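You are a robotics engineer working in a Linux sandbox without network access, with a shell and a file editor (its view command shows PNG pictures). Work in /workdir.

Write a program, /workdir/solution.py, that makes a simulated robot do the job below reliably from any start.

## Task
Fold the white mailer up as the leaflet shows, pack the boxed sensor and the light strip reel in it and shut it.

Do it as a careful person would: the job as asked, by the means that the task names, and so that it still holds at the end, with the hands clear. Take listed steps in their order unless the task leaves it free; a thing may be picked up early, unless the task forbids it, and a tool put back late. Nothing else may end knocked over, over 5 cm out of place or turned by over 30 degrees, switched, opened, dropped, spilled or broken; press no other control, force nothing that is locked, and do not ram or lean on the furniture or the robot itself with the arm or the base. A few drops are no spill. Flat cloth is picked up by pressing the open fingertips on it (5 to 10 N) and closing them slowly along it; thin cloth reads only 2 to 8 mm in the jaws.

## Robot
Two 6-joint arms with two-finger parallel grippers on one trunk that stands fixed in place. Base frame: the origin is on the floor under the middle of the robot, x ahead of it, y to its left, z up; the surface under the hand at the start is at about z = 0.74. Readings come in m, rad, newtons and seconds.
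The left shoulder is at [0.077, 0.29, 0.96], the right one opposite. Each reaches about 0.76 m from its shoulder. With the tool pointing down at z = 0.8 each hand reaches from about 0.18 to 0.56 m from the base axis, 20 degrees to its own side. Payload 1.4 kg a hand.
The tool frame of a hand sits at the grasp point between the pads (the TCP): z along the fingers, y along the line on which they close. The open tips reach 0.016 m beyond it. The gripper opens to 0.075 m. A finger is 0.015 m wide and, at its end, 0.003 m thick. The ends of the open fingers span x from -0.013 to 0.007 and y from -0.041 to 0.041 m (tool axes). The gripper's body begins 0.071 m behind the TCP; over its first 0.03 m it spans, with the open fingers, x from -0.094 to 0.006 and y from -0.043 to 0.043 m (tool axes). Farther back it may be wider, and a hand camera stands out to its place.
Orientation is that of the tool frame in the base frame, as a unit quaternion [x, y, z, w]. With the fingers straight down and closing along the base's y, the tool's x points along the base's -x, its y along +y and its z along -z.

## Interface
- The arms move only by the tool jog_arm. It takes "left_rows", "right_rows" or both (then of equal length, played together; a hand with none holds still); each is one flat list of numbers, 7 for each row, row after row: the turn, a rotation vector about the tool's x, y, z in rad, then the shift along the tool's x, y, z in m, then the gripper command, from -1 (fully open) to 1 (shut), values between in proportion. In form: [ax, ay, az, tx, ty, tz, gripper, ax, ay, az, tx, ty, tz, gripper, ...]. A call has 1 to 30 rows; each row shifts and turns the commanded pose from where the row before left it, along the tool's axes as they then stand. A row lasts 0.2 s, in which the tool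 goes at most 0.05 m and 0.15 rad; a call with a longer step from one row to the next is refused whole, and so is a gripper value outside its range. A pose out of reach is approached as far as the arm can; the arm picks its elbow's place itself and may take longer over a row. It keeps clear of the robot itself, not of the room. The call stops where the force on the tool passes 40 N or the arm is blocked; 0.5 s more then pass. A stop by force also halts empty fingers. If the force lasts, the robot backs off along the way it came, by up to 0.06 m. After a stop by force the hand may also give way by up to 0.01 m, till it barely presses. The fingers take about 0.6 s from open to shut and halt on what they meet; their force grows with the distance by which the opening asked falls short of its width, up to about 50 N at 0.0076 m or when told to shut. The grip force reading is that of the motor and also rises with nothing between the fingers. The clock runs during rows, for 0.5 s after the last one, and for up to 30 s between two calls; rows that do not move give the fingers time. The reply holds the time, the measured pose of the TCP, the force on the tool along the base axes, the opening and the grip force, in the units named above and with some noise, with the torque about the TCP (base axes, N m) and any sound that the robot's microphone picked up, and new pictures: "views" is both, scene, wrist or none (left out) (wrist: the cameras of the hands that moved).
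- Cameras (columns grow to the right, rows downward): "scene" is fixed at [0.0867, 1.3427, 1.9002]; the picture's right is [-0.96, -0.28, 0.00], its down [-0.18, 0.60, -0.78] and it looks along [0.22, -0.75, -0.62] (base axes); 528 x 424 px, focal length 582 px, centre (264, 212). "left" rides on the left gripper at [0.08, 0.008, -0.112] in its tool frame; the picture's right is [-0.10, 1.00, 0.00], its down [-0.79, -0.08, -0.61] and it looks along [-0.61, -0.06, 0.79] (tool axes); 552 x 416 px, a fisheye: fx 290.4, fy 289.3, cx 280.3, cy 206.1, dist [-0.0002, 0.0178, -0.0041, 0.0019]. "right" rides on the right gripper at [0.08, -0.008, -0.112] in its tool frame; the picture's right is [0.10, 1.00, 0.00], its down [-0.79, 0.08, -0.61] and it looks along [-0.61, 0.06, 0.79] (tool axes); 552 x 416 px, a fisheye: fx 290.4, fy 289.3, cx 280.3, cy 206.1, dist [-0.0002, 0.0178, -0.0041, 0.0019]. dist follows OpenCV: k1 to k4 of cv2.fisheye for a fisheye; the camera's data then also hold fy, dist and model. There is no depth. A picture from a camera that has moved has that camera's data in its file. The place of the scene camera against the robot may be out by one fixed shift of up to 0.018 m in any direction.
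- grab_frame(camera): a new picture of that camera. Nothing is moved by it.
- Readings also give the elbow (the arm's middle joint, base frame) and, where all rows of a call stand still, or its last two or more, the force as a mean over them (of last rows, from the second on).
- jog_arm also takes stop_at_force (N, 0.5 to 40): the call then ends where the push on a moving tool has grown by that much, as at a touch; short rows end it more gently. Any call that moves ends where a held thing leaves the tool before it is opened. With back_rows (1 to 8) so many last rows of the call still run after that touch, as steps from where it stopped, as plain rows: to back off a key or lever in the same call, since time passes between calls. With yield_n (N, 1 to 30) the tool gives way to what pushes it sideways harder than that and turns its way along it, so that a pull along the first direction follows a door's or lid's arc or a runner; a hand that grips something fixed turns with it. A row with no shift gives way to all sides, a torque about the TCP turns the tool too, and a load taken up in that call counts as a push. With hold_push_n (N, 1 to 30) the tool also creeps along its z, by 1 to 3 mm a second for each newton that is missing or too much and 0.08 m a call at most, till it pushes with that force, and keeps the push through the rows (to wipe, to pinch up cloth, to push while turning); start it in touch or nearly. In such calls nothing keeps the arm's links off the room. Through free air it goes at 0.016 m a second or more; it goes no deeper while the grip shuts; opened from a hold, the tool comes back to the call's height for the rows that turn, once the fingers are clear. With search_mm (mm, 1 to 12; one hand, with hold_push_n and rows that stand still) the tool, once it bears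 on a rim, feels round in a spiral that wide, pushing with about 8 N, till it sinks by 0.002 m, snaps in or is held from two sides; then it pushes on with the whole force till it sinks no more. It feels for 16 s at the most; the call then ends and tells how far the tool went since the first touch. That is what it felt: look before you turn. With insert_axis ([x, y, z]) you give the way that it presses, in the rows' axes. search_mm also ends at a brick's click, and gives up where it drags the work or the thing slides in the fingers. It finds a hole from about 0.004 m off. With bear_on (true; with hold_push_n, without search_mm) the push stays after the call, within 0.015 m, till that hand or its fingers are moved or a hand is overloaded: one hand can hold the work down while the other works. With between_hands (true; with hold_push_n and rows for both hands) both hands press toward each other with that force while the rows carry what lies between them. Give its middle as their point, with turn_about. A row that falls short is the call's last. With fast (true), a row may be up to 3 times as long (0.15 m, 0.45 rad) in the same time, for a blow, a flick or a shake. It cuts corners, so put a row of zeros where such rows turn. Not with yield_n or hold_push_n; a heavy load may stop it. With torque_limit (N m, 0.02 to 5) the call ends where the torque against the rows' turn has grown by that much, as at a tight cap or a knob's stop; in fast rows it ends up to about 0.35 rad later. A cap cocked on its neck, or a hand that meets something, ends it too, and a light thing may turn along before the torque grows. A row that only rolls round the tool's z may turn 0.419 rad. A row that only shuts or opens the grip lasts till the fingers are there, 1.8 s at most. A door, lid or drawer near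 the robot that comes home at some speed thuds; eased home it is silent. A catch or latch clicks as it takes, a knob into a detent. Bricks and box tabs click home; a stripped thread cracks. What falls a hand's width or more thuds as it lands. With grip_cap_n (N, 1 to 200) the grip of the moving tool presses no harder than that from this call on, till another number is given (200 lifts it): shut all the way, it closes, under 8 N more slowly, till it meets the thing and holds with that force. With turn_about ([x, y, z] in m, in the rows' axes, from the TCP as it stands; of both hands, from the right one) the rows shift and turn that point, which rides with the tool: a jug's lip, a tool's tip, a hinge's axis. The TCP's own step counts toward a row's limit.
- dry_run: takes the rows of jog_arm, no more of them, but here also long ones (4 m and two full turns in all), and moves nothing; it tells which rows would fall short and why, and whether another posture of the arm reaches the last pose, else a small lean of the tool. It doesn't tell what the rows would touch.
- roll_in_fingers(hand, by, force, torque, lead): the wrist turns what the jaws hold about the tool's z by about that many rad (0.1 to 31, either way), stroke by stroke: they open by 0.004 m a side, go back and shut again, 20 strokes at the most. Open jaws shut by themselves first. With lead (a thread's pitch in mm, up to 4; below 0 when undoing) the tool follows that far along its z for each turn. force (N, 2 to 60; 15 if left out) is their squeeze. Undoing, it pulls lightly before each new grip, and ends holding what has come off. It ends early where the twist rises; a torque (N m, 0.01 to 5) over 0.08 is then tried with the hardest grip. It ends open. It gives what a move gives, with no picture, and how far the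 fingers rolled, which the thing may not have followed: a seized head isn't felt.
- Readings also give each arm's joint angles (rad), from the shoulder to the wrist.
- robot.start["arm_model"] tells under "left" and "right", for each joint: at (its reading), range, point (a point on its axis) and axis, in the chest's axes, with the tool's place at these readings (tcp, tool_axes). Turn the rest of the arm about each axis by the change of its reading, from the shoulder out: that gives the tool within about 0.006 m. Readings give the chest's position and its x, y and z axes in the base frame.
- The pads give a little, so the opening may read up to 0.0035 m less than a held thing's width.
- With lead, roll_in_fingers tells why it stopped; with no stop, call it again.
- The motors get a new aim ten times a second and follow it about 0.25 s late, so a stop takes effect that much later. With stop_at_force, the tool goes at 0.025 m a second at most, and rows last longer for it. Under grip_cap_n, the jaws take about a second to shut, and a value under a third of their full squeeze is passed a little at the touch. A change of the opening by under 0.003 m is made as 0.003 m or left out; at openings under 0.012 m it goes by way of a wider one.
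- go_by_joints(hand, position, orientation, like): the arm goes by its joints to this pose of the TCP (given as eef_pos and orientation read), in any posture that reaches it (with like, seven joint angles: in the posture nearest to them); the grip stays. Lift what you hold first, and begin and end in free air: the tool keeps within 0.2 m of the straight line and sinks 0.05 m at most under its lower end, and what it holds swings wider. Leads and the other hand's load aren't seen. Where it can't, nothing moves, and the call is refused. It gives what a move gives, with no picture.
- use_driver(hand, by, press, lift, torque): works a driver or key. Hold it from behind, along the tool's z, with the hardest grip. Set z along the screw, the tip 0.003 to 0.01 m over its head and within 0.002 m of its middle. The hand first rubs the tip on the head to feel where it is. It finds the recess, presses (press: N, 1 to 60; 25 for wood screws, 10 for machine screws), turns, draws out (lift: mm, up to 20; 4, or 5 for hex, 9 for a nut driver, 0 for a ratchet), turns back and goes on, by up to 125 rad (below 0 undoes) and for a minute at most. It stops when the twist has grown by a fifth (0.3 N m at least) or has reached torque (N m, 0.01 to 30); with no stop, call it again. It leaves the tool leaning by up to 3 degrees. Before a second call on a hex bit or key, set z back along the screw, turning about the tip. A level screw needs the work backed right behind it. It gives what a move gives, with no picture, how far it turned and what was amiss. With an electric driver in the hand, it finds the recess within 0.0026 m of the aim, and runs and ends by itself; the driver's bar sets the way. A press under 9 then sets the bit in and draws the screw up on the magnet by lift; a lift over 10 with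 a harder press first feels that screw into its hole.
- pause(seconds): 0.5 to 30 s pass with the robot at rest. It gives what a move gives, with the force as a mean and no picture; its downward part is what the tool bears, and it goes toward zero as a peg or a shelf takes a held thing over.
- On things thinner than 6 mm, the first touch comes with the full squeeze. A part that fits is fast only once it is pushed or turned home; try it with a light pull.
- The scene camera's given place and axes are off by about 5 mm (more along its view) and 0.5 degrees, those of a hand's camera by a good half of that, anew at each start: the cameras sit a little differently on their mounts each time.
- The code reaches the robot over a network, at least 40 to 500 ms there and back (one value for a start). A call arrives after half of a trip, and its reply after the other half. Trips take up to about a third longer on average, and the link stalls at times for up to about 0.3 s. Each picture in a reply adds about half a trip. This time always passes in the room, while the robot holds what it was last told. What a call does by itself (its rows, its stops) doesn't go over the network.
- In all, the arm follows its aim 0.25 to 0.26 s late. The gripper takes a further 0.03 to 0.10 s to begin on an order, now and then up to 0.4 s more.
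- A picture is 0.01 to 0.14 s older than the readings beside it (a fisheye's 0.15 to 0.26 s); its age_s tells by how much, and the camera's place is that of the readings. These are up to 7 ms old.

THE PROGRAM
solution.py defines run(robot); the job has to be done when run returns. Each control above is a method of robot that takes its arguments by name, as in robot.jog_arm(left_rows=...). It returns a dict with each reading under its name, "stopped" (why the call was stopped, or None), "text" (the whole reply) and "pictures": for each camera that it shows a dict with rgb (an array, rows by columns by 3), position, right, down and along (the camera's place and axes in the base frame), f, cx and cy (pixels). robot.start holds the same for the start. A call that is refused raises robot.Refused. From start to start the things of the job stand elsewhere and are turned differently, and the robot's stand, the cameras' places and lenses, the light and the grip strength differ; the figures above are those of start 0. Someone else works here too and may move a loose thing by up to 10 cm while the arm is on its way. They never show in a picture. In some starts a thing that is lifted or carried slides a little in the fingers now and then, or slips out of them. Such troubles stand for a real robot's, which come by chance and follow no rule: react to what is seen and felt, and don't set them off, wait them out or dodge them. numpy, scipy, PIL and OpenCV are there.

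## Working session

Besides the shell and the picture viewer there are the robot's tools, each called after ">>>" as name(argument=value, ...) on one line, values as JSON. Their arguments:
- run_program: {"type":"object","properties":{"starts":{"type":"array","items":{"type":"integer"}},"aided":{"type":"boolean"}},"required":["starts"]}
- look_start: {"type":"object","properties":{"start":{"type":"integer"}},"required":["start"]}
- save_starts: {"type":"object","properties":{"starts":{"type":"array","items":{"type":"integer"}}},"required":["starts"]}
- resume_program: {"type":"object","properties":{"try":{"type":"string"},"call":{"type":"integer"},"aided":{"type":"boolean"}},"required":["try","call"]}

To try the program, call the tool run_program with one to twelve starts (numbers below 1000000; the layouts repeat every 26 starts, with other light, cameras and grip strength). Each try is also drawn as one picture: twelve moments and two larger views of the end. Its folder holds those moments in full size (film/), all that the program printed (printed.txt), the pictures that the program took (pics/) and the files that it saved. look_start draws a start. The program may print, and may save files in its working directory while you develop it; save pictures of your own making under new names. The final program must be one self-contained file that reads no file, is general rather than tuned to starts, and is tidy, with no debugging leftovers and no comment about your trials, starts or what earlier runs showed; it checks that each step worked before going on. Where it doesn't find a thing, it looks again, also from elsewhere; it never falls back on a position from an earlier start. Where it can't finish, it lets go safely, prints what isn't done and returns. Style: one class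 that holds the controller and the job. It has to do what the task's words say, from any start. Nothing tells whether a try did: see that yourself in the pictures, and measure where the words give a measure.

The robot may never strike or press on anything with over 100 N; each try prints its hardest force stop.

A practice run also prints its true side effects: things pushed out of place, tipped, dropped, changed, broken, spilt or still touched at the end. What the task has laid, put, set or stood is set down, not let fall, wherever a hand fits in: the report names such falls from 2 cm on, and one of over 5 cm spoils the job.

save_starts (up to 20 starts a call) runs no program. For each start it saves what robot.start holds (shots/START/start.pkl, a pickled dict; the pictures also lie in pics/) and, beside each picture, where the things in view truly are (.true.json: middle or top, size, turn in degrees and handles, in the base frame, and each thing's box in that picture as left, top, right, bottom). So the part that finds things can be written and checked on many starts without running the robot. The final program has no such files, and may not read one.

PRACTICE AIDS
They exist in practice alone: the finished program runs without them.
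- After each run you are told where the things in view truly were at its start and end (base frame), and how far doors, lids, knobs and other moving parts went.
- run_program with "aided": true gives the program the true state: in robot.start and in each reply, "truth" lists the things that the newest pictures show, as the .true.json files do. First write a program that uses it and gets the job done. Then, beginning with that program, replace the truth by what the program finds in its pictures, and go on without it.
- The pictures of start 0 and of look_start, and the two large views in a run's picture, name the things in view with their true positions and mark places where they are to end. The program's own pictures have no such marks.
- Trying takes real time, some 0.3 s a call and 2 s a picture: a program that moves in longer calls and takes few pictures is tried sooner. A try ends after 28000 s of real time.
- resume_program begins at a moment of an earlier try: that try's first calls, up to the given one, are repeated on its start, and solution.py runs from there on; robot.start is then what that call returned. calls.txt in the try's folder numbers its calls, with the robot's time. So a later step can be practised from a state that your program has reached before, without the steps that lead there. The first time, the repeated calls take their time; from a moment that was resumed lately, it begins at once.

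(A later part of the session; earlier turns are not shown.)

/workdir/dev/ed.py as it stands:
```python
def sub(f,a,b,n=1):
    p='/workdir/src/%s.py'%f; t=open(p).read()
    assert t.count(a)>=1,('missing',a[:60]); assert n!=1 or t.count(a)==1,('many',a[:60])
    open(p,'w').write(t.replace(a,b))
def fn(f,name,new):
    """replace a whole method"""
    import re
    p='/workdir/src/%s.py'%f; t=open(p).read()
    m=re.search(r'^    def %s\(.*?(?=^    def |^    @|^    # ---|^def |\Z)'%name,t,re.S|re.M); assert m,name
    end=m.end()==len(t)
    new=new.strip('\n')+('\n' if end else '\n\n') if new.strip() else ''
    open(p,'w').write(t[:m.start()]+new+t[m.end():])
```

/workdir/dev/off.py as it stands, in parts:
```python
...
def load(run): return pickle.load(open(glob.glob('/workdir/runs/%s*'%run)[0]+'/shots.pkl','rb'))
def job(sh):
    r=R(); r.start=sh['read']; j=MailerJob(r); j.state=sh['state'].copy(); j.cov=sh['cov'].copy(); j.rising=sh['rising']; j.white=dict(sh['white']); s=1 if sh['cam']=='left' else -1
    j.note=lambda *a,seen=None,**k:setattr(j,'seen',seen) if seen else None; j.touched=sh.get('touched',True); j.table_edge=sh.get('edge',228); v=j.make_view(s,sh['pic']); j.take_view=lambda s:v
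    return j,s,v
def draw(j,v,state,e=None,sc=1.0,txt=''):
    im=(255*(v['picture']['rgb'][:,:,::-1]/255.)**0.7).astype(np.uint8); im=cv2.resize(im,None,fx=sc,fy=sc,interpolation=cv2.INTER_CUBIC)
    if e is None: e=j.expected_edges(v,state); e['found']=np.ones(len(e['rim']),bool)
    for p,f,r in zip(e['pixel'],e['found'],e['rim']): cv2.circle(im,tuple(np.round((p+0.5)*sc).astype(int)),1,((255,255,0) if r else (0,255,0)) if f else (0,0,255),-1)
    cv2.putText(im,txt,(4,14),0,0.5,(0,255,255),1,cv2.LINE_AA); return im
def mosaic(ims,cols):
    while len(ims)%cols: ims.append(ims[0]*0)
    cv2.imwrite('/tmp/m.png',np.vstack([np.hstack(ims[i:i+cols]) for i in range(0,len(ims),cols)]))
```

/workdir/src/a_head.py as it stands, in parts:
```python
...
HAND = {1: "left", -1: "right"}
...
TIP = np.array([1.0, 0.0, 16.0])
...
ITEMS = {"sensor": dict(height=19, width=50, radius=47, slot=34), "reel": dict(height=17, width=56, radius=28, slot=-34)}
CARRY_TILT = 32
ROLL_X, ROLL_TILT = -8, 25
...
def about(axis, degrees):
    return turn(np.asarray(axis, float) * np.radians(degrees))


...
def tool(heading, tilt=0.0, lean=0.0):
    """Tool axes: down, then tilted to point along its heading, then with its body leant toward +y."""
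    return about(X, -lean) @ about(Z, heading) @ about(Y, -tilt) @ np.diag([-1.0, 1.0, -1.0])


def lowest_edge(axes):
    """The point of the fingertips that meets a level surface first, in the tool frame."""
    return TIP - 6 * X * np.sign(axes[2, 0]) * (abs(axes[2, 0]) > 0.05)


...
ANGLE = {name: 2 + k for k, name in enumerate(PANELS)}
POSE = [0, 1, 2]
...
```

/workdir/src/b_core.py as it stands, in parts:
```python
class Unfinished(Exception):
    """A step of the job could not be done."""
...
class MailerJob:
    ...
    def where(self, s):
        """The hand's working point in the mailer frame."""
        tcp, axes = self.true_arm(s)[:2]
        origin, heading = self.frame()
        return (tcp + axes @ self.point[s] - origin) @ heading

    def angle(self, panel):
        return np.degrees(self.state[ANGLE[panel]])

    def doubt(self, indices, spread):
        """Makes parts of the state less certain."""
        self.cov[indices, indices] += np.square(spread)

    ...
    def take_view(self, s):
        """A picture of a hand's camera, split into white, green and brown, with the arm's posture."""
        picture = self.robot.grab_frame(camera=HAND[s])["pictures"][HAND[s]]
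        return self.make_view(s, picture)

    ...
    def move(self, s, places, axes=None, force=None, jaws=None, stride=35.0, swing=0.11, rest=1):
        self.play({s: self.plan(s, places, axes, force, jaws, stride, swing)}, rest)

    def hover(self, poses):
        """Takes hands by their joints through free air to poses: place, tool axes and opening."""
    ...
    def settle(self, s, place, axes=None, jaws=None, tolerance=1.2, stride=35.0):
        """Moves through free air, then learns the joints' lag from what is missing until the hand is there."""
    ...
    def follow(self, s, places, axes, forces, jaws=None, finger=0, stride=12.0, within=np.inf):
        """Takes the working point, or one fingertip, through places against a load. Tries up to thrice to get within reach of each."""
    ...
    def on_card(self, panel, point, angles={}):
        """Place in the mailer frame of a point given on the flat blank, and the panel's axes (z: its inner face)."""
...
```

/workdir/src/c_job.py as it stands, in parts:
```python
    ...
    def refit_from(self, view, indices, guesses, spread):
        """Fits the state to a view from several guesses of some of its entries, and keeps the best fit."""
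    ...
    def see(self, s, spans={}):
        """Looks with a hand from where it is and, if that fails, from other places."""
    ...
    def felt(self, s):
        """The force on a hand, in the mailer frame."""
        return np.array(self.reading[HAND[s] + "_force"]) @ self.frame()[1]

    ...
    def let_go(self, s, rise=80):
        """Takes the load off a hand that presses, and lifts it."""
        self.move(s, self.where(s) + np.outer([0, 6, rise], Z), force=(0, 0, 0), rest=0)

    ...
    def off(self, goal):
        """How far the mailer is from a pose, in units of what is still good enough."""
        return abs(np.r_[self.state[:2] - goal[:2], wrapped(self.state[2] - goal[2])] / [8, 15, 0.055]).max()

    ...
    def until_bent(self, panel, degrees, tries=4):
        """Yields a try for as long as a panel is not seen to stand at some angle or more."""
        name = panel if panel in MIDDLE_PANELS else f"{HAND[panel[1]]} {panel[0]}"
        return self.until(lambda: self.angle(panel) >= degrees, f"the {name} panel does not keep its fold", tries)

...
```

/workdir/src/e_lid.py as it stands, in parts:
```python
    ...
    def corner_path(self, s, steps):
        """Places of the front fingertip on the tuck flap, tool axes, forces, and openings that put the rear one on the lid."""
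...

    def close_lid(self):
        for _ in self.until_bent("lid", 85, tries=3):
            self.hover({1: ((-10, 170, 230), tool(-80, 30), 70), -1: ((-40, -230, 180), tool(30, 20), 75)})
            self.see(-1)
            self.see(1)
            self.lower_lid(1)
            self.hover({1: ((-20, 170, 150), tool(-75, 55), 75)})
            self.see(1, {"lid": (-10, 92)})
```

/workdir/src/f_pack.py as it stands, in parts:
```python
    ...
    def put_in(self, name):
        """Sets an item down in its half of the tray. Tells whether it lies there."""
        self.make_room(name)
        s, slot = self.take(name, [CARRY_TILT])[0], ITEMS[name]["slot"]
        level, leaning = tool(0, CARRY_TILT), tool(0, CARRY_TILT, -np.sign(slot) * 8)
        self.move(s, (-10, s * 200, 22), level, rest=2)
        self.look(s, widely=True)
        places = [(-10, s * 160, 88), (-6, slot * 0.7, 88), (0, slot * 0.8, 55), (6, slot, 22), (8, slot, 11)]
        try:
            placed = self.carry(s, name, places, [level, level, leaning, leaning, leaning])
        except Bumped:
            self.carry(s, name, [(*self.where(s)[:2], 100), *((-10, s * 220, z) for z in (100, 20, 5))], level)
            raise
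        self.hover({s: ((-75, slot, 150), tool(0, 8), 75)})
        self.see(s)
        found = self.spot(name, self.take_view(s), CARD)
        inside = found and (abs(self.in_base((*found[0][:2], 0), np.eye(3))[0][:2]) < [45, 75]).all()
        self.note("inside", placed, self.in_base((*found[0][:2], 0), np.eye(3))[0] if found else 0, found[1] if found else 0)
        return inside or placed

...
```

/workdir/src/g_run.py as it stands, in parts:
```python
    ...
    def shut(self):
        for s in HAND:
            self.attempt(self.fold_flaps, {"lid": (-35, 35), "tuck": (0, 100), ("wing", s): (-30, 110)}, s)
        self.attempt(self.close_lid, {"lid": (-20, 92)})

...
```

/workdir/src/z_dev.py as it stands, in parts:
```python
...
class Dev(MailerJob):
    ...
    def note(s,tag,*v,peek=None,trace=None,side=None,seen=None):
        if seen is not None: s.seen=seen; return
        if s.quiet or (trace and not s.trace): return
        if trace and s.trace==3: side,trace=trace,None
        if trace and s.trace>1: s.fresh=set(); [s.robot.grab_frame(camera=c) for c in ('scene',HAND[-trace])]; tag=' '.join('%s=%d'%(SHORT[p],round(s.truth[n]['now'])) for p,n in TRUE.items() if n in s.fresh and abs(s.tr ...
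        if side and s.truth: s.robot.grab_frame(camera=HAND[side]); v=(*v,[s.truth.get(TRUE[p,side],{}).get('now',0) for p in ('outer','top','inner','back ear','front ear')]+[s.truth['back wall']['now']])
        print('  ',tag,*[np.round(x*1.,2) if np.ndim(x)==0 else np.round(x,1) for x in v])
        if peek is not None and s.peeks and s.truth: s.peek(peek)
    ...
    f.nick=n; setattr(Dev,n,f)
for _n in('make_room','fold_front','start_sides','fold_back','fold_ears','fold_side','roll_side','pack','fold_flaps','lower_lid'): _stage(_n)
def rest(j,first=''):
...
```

View /tmp/m.png

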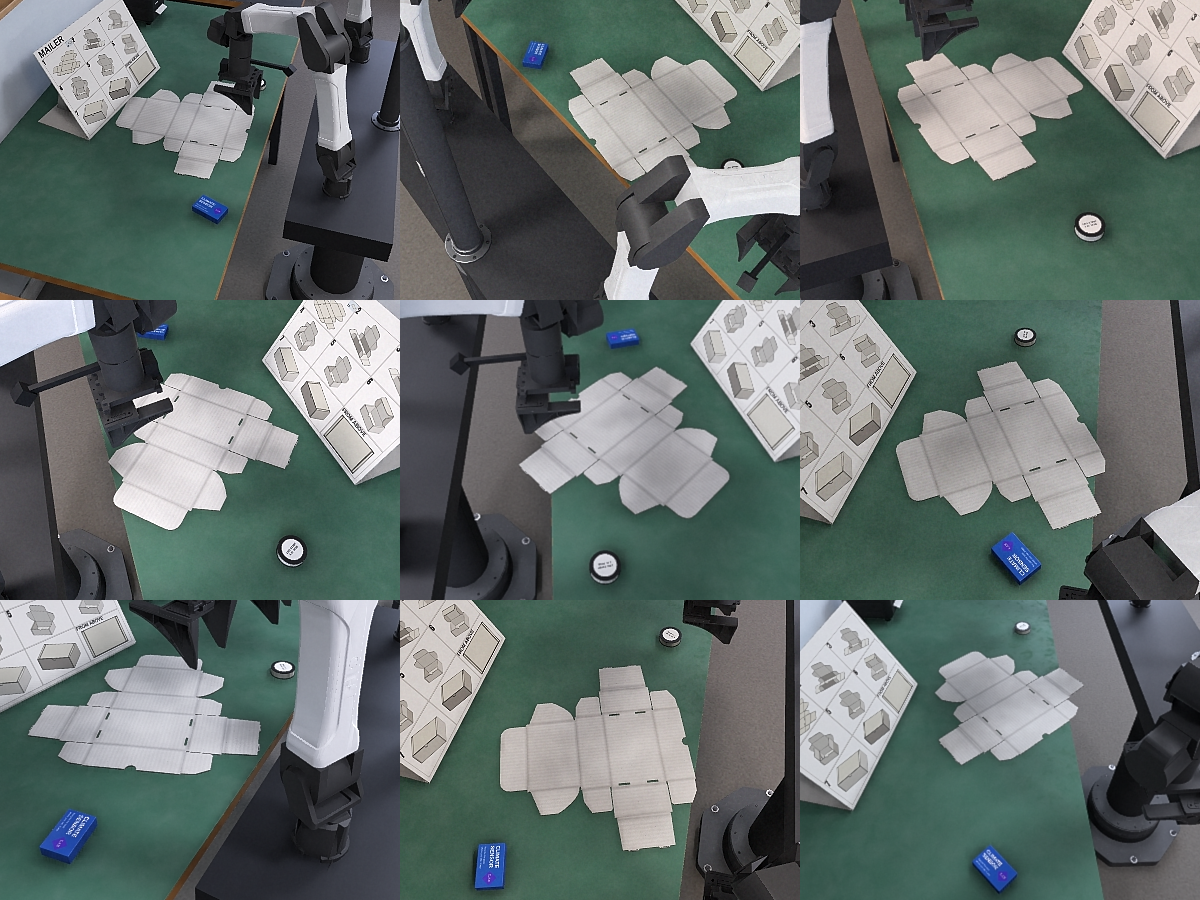

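```bash
cd /workdir; for s in 52 54 56 57 61 63 65 66 68 70 73 76; do echo $s $(grep -h "inside\|taken" runs/108_start$s/log.txt | tail -4 | cut -c1-48); done; cat > /tmp/k2.py <<'E'
exec(open('/workdir/dev/off.py').read())
S=load('108_start70'); S2=load('108_start66')
ims=[]
for sh in (S[105],S[112],S[113],S2[116]):
    j,s,v=job(sh); ims.append(draw(j,v,sh['after']))
mosaic(ims,2)
E
python3 /tmp/k2.py
```

```text
52 taken 54.9 [ 2.3 -2.2 16. ] inside 0.0 [ -20.2 -210.6 0. ] 0.58 taken 54.6 [-0.2 -0.4 15. ] inside 1.0 [ 4.1 -34.6 0. ] 0.58
54 taken 50.0 [ 0.4 0.2 14.9] inside 1.0 0.0 0.0 taken 54.6 [ 2.2 -1.2 15. ] inside 1.0 [ 3.4 -35.6 0. ] 0.53
56 inside 1.0 [ 1.2 33.2 0. ] 0.45 taken 0.0 [-4.3 1. 4.9] taken 54.8 [-6.4 1.8 2.4] inside 1.0 [ -2.8 -35.6 0. ] 0.59
57 taken 49.6 [ 2.2 0. 14.5] inside 1.0 0.0 0.0 taken 55.4 [ 1.2 -0.7 13.3] inside 1.0 [ 0.3 -35.3 0. ] 0.61
61 taken 49.6 [ 1.4 0.8 15.4] inside 1.0 [12.6 33. 0. ] 0.6 taken 54.7 [ 5.4 -2.9 14.7] inside 1.0 [ 5.5 -33.8 0. ] 0.64
63 taken 49.9 [ 1.5 0.4 15.9] inside 1.0 [ 0.4 33.4 0. ] 0.49 taken 55.2 [ 2.4 0.9 17.2] inside 1.0 [ 1.6 -34.4 0. ] 0.55
65 taken 49.5 [-1.3 0.2 13.5] inside 1.0 [ 7. 36.7 0. ] 0.52 taken 55.1 [ 3.7 -0.2 16.7] inside 1.0 [ -3.6 -36.8 0. ] 0.61
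66 taken 49.8 [ 3.7 2.7 20. ] inside 1.0 [ 7.3 29.1 0. ] 0.63 taken 54.5 [-0.8 -1.5 13. ] inside 1.0 [ 4. -36.8 0. ] 0.63
68 taken 49.8 [ 3.9 1.6 15.8] inside 1.0 [ 1. 25.3 0. ] 0.5 taken 55.2 [ 3. -2.8 16.7] inside 1.0 [ 7.9 -37.2 0. ] 0.6
70 taken 50.9 [ 6.1 1.4 21.2] inside 1.0 0.0 0.0 taken 54.7 [ 1.6 -2.2 17.6] inside 1.0 [ -0.6 -33.8 0. ] 0.58
73 taken 49.7 [ 9.1 4.4 23.5] inside 1.0 [13.5 34. 0. ] 0.48 taken 55.0 [ 0.7 -1.5 18.7] inside 1.0 [ 4.6 -34.2 0. ] 0.54
76 taken 50.2 [ 3.1 1.7 16.3] inside 1.0 [ 4.8 33.6 0. ] 0.46 taken 55.3 [ 1.1 -2. 15.3] inside 1.0 [ 5.6 -34.1 0. ] 0.5
```

View /tmp/m.png

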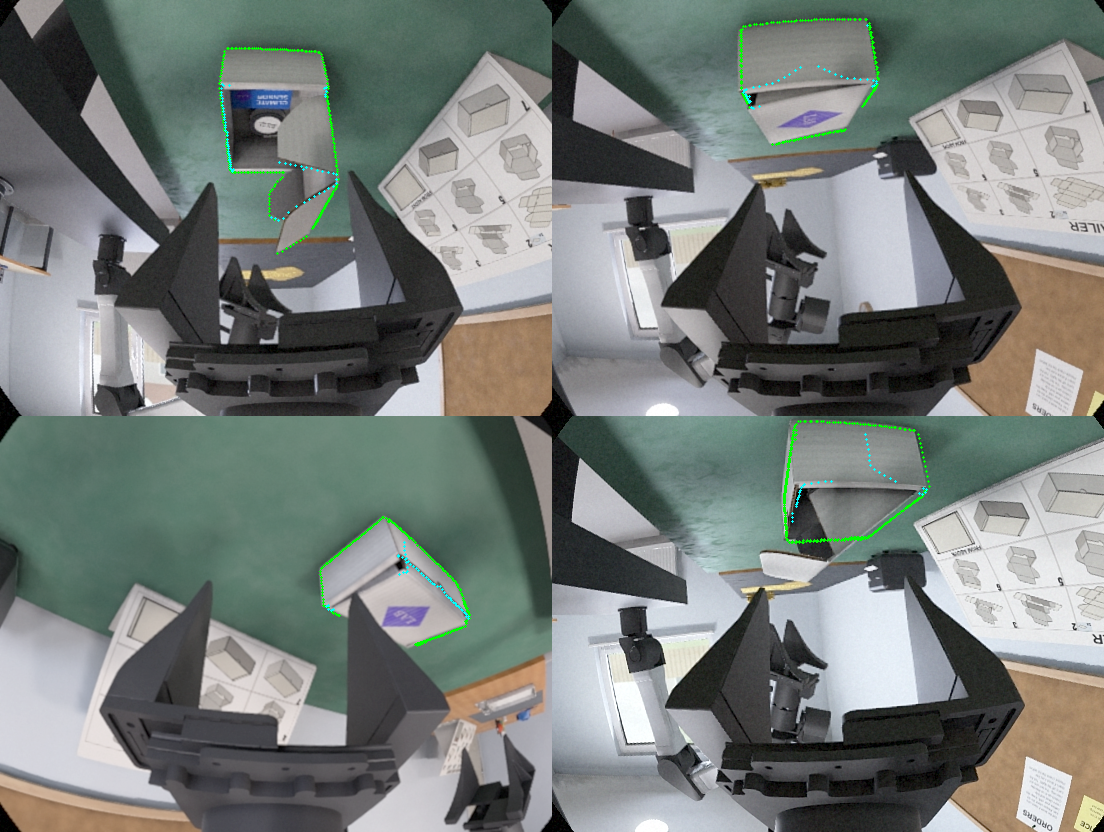

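```bash
cd /workdir; grep -h "^   pressed \[.*\] \[" runs/108_start*/log.txt | cut -c1-62 | head -12; cat > /tmp/e.py <<'E'
exec(open('/workdir/dev/ed.py').read())
fn('c_job','pin','''
    def pin(self, s, x, y, axes, force, z=2):
        """Holds level card down with the shut fingertips."""
        self.point[s] = lowest_edge(axes)
        self.settle(s, [(x, y, z + 43), (x, y, z + 8)], axes, 0, tolerance=1.5)
        self.move(s, (x, y, z), stride=4, rest=0)
        self.move(s, [(x, y, z)] * 3, force=np.outer([0.2, 0.6, 1], -force * Z), rest=0)
''')
fn('e_lid','lower_lid','''
    def pin_wall(self, s):
        """Holds the tray down by the top of a side wall, clear of the lid."""
        axes = tool(0, 12, s * 30)
        for _ in range(3):
            self.hover({s: ((-25, s * 105, 135), axes, 60)})
            self.see(s)
            self.pin(s, -12, s * 90, axes, 20, 64)
            self.note("pinned", self.where(s), self.felt(s))
            if self.where(s)[2] > 58:
                return
            self.let_go(s)
        raise Unfinished("the mailer could not be held down")

    def lower_lid(self, s):
        """Holds the tuck flap well in while the lid comes down, until the flap is behind the front wall."""
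        lid, tuck = self.angle("lid"), self.angle("tuck")
        steps = [(lid, tuck - 20, 30)] + [(lid + 2, angle, 22 if lid < 30 else 4) for angle in np.linspace(tuck + 5, 118, 4)]
        steps += [(angle, 120, 0) for angle in (8, 18, 28, 40, 52, 62, 69) if angle > lid + 2]
        places, axes, forces, gaps = self.corner_path(s, steps)
        self.point[s] = TIP - s * gaps[0] / 2 * Y
        self.settle(s, [places[0] + [0, s * 40, 25], places[0]], axes[0], gaps[0], tolerance=3)
        self.follow(s, places[1:], axes[1:], forces[1:], gaps[1:], finger=-s)
        self.note("lowered", self.gap(s), peek=-s)

    def press_lid(self, s):
        """Presses a lid whose tuck flap is inside home with the rear finger."""
        for lid, pitch, gap in (72, 22, 56), (78, 8, 66), (86, 0, 70), (90, 0, 70):
            place, top = self.on_card("lid", (193, s * 15, -4), {"lid": lid})
            self.point[s] = TIP + s * gap / 2 * Y
            self.move(s, place, about(Y, -pitch) @ tool(-s * 90, 35), 3.5 * top[:, 2], gap, stride=6, rest=0)
            self.note("pushed", place - self.where(s), peek=-s)
        self.move(s, [place] * 2, force=np.outer([-10, -17], Z), rest=3)
        self.note("pressed", place - self.where(s), peek=-s)
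        self.let_go(s, 60)

    def see_lid(self, shapes):
        """Looks from both sides which of some pairs of angles the lid and its tuck flap are near."""
        self.hover({s: ((-20, s * 170, 230), tool(-s * 80, 30), 72) for s in HAND})
        self.doubt(POSE, [5, 5, 0.04])
        for s in -1, 1:
            self.refit_from(self.take_view(s), [ANGLE["lid"], ANGLE["tuck"]], np.radians(shapes), 0.07)
            self.see(s)
''')
fn('e_lid','close_lid','''
    def close_lid(self):
        """Shuts the lid with the left hand while the right one holds the tray."""
        sprung = [(82, 96), (68, 104), (54, 52), (50, 72), (28, 68), (0, 60)]
        self.see_lid(sprung)
        for _ in self.until_bent("lid", 87.5):
            self.pin_wall(-1)
            self.see(1)
            if self.angle("lid") < 64:
                self.lower_lid(1)
            self.press_lid(1)
            self.let_go(-1, 60)
            self.see_lid([(91, 88)] + sprung)
''')
sub('f_pack','''(0, slot * 0.8, 55), (6, slot, 22), (8, slot, 11)]''','''(0, slot * 0.8, 55), (6, slot, 22), (12, slot, 15), (18, slot, 11)]''')
sub('f_pack','''[level, level, leaning, leaning, leaning])''','''[level] * 2 + [leaning] * 4)''')
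sub('a_head','CARRY_TILT = 32','CARRY_TILT = 34')
sub('z_dev',"'fold_flaps','lower_lid')","'fold_flaps','close_lid')")
E
python3 /tmp/e.py; sed -n 1,78p dev/mock.py | cut -c1-200 | grep -n "refit\|take_view\|look\|def " | head -30
```

```text
   pressed [-12.4 -87.8  61.8] [-0.8 -0.4 14. ] [89.6 79.7 99.
   pressed [-10.5  88.5  62.9] [ 0.6  0.6 12.3] [89.6 79.4 99.
   pressed [ -7.3 -85.6  63.4] [ 3.   1.1 13.8] [89.6 82.6 97.
   pressed [-11.1  87.2  63.4] [ 1.7 -0.  12.2] [89.9 80.  99.
   pressed [ -8.7 -89.   63.6] [-0.6 -1.3 15.2] [89.7 81.4 98.
   pressed [-9.  88.5 63.6] [ 1.1 -0.2 13.2] [89.6 79.9 99.4 8
   pressed [-10.4 -87.9  62.7] [ 1.6 -0.1 16.1] [90.1 79.4 99.
   pressed [-9.5 88.8 64.6] [ 0.6 -0.8 14.9] [90.1 84.6 95.8 8
   pressed [-11.2 -86.5  62.8] [ 1.2  0.2 15.9] [89.6 79.4 99.
   pressed [-8.7 86.7 63.9] [ 1.7  0.2 13.7] [89.6 80.  99.3 8
   pressed [ -9.  -89.4  63.1] [ 1.4  0.8 13.2] [89.6 79.8 99.
   pressed [-8.2 87.5 63.3] [ 0.3 -1.1 14.7] [89.6 85.8 94.5 8
9:def cloud(gap):
19:def body(s,tcp,R,gap):
23:def check(j,s,others):
40:L0=[i for i,l in enumerate(open('/workdir/solution.py')) if l.startswith('def exp')][0]
43:    def __init__(s):
47:    def sync(s):
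53:    def jog_arm(s,**k):
58:    def go_by_joints(s,**k): return s.pause(seconds=0.5)
59:    def pause(s,seconds): return s.sync()
60:    def grab_frame(s,camera): return dict(s.s)
62:def rows_to(j,s,q,g):
65:def survey(j,rise):
71:def look(j,s,spans={},**k): return True
72:def stage(j,name=''): rep['== %s t=%.0f %s'%(name,r.s['t'],j.state[:2].round())]={}
73:Dev.take_view=lambda j,s:None; Dev.spot=lambda j,n,v,f=0:(j.items[n].copy(),1); Dev.holds=lambda *a:True; Dev.note=lambda *a,**k:None; Dev.settle=lambda j,s,p,axes=None,jaws=None,tolerance=0,stride=35
```

```bash
cd /workdir; grep -c "def pin_wall\|def see_lid\|def press_lid" src/e_lid.py; sed -n 73,80p dev/mock.py | cut -c1-900
```

```text
3
Dev.take_view=lambda j,s:None; Dev.spot=lambda j,n,v,f=0:(j.items[n].copy(),1); Dev.holds=lambda *a:True; Dev.note=lambda *a,**k:None; Dev.settle=lambda j,s,p,axes=None,jaws=None,tolerance=0,stride=35.:j.move(s,p,axes,(0,0,0),jaws,stride); Dev.order=rows_to; Dev.survey=survey; Dev.look=look; Dev.peek=lambda *a,**k:None; Dev.ck=stage; G['MOCK']=True
Dev.side_closed=lambda j,s:setattr(j,"clicks",1) or True
buf=io.StringIO()
try:
    with contextlib.redirect_stdout(buf):
        j=Dev(r); r.j=j; j.reading=r.sync(); G['exp'](j)
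finally:
    for k,v in rep.items(): print(k,' '.join('%s=%.0f'%x for x in v.items()))
```

```bash
cd /workdir; wc -l src/*.py dev/mock.py; cat src/e_lid.py
```

```text
   240 src/a_head.py
   478 src/b_core.py
   339 src/c_job.py
   434 src/d_fold.py
   150 src/e_lid.py
   200 src/f_pack.py
    68 src/g_run.py
   104 src/z_dev.py
    81 dev/mock.py
  2094 total

    # ---------------------------------------------------------------- shutting

    def tuck_path(self, s, steps, push):
        """Places, tool axes and forces with which jaws that hold the tuck flap give it and the lid these angles."""
        path = []
        for lid, tuck in steps:
            place = self.on_card("tuck", (264, s * 53, 0), {"lid": lid, "tuck": tuck})[0]
            slope = max(lid + tuck, 0)
            path.append((place, about(Y, -slope) @ tool(-s * 90, np.interp(slope, [0, 75], [64, 52])), push * about(Y, -lid) @ X))
        return zip(*path)

    def fold_tuck(self, s):
        lid, tuck = self.angle("lid"), self.angle("tuck")
        (place,), (axes,), _ = self.tuck_path(s, [(lid, tuck)], 0)
        self.hover({s: (place - 70 * axes[:, 2], axes, 56)})
        self.settle(s, place, tolerance=3)
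        self.set_jaws(s, 0, 45, 5)
        self.note("gap", self.gap(s))
        steps = [(np.interp(angle, [tuck, 115], [lid, -38]), angle) for angle in np.linspace(tuck, 115, 6)[1:]]
        self.move(s, *self.tuck_path(s, steps, 3.5), swing=0.1, rest=6)
        self.note("peak", self.where(s), peek=-s)
        self.move(s, *self.tuck_path(s, [(-22, 88), (-6, 62)], 0), swing=0.14)
        self.assume("tuck", 60)
        self.assume("lid", -10)
        self.set_jaws(s, 30)
        self.back_out(s, 70)

    def wing_swing(self, s):
        """Places of the front fingertip, forces and openings with which it swings a wing in."""
        start, lid, path = self.angle(("wing", s)), self.angle("lid"), []
        for angle in [start - 22, start] + [a for a in (20, 36, 52, 68, 84, 100, 116, 132) if a > start + 8]:
            push, radius = np.interp(angle - start, [0, 25], [0, 3.8]), np.interp(angle, [20, 52, 84, 116], [39, 40, 37, 34])
            give = 2.6 * push * max(np.cos(np.radians(angle)), 0) + np.interp(angle, [100, 132], [0, max(3 - lid, 0)])
            point = np.interp(angle, [52, 100], [163, 173]), s * (82 + radius), -3.5
            place, card = self.on_card(("wing", s), point, {"lid": lid + give, ("wing", s): angle})
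            path.append((place, push * card[:, 2], np.interp(angle, [20, 66, 84, 100, 116, 132], [36, 58, 58, 50, 39, 33])))
        return zip(*path)

    def fold_wing(self, s, axes):
        """The front finger swings a wing round, the rear one passes behind the lid, and the jaws crease the wing against it."""
        places, forces, gaps = self.wing_swing(s)
        self.point[s] = TIP + s * gaps[0] / 2 * Y
        self.move(s, places[0] - 45 * axes[:, 2], axes, (0, 0, 0), gaps[0], rest=2)
        self.look(s)
        lid, (places, forces, gaps) = self.angle("lid"), self.wing_swing(s)
        self.settle(s, places[0], tolerance=3)
        self.follow(s, places[1:], axes, forces[1:], gaps[1:], finger=s, within=3.5)
        self.note("swung", places[-1] - self.where(s), peek=s)
        rear = self.on_card("lid", (177, s * 52, -1.5), {"lid": 3})[0]
        self.point[s] = TIP - s * 11 * Y
        self.move(s, rear, force=(0, -s * 2, 0), jaws=22, stride=5)
        self.set_jaws(s, 0, 25, 10)
        self.note("creased", self.gap(s), self.where(s), peek=s)
        self.assume(("wing", s), *((88, 5) if self.gap(s) > 3.8 else (22, 12)))
        self.point[s] = TIP - s * 37 * Y
        self.move(s, rear + 10 * X, force=(0, 0, 0), jaws=74, stride=8)
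        self.back_out(s, 75)
        self.assume("lid", (lid + 3) / 2, 5)

    def fold_flaps(self, s):
        """Turns in the tuck flap and one wing of the lid while the other hand holds the tray."""
        wing, flipped = ("wing", s), about(Y, -9) @ tool(-s * 99, 52) @ about(Z, 180)
        if self.angle("tuck") >= 48 and self.angle(wing) >= 86:
            return
        beside = (30, s * 200, 210), tool(-s * 75, 50), 75
        self.hover({s: beside})
        self.hold_by_wall(-s, -22, 44, 45, self.bench(80))
        self.see(s, {"lid": (-35, 25)})
        for _ in self.until_bent("tuck", 48):
            self.fold_tuck(s)
            self.hover({s: beside})
            self.see(s, {"lid": (-35, 25), "tuck": (0, 100)})
        self.hover({s: ((50, s * 210, 180), flipped, 36)})
        for _ in self.until_bent(wing, 86):
            self.see(s, {wing: (-30, 110)})
            self.fold_wing(s, flipped)
            self.hover({s: ((30, s * 180, 175), flipped, 60)})
            self.see(s, {"lid": (-25, 25), wing: (-10, 115)})
        self.hover({s: ((30, s * 230, 180), flipped, 60)})
        self.hover({s: beside})
        self.release(-s)

    def corner_path(self, s, steps):
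        """Places of the front fingertip on the tuck flap, tool axes, forces, and openings that put the rear one on the lid."""
        path = []
        for lid, tuck, play in steps:
            angles, pitch = {"lid": lid, "tuck": tuck}, np.interp(lid, [0, 20, 70], [3, 3, 38])
            place, flap = self.on_card("tuck", (273, s * 15, -1.5), angles)
            corner, top = self.on_card("lid", (229.5, 0, -1.5), angles)
            gap = (place - corner) @ top[:, 2] / np.cos(np.radians(lid - pitch)) + play
            force = np.interp(tuck, [60, 115], [0, 4.5]) * flap[:, 2] + 3 * (play == 0) * top[:, 2]
            path.append((place, about(Y, -pitch) @ tool(-s * 90, 35), force, min(gap, 72)))
        return zip(*path)

    def pin_wall(self, s):
        """Holds the tray down by the top of a side wall, clear of the lid."""
        axes = tool(0, 12, s * 30)
        for _ in range(3):
            self.hover({s: ((-25, s * 105, 135), axes, 60)})
            self.see(s)
            self.pin(s, -12, s * 90, axes, 20, 64)
            self.note("pinned", self.where(s), self.felt(s))
            if self.where(s)[2] > 58:
                return
            self.let_go(s)
        raise Unfinished("the mailer could not be held down")

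    def lower_lid(self, s):
        """Holds the tuck flap well in while the lid comes down, until the flap is behind the front wall."""
        lid, tuck = self.angle("lid"), self.angle("tuck")
        steps = [(lid, tuck - 20, 30)] + [(lid + 2, angle, 22 if lid < 30 else 4) for angle in np.linspace(tuck + 5, 118, 4)]
        steps += [(angle, 120, 0) for angle in (8, 18, 28, 40, 52, 62, 69) if angle > lid + 2]
        places, axes, forces, gaps = self.corner_path(s, steps)
        self.point[s] = TIP - s * gaps[0] / 2 * Y
        self.settle(s, [places[0] + [0, s * 40, 25], places[0]], axes[0], gaps[0], tolerance=3)
        self.follow(s, places[1:], axes[1:], forces[1:], gaps[1:], finger=-s)
        self.note("lowered", self.gap(s), peek=-s)

    def press_lid(self, s):
        """Presses a lid whose tuck flap is inside home with the rear finger."""
        for lid, pitch, gap in (72, 22, 56), (78, 8, 66), (86, 0, 70), (90, 0, 70):
            place, top = self.on_card("lid", (193, s * 15, -4), {"lid": lid})
            self.point[s] = TIP + s * gap / 2 * Y
            self.move(s, place, about(Y, -pitch) @ tool(-s * 90, 35), 3.5 * top[:, 2], gap, stride=6, rest=0)
            self.note("pushed", place - self.where(s), peek=-s)
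        self.move(s, [place] * 2, force=np.outer([-10, -17], Z), rest=3)
        self.note("pressed", place - self.where(s), peek=-s)
        self.let_go(s, 60)

    def see_lid(self, shapes):
        """Looks from both sides which of some pairs of angles the lid and its tuck flap are near."""
        self.hover({s: ((-20, s * 170, 230), tool(-s * 80, 30), 72) for s in HAND})
        self.doubt(POSE, [5, 5, 0.04])
        for s in -1, 1:
            self.refit_from(self.take_view(s), [ANGLE["lid"], ANGLE["tuck"]], np.radians(shapes), 0.07)
            self.see(s)

    def close_lid(self):
        """Shuts the lid with the left hand while the right one holds the tray."""
        sprung = [(82, 96), (68, 104), (54, 52), (50, 72), (28, 68), (0, 60)]
        self.see_lid(sprung)
        for _ in self.until_bent("lid", 87.5):
            self.pin_wall(-1)
            self.see(1)
            if self.angle("lid") < 64:
                self.lower_lid(1)
            self.press_lid(1)
            self.let_go(-1, 60)
            self.see_lid([(91, 88)] + sprung)
```

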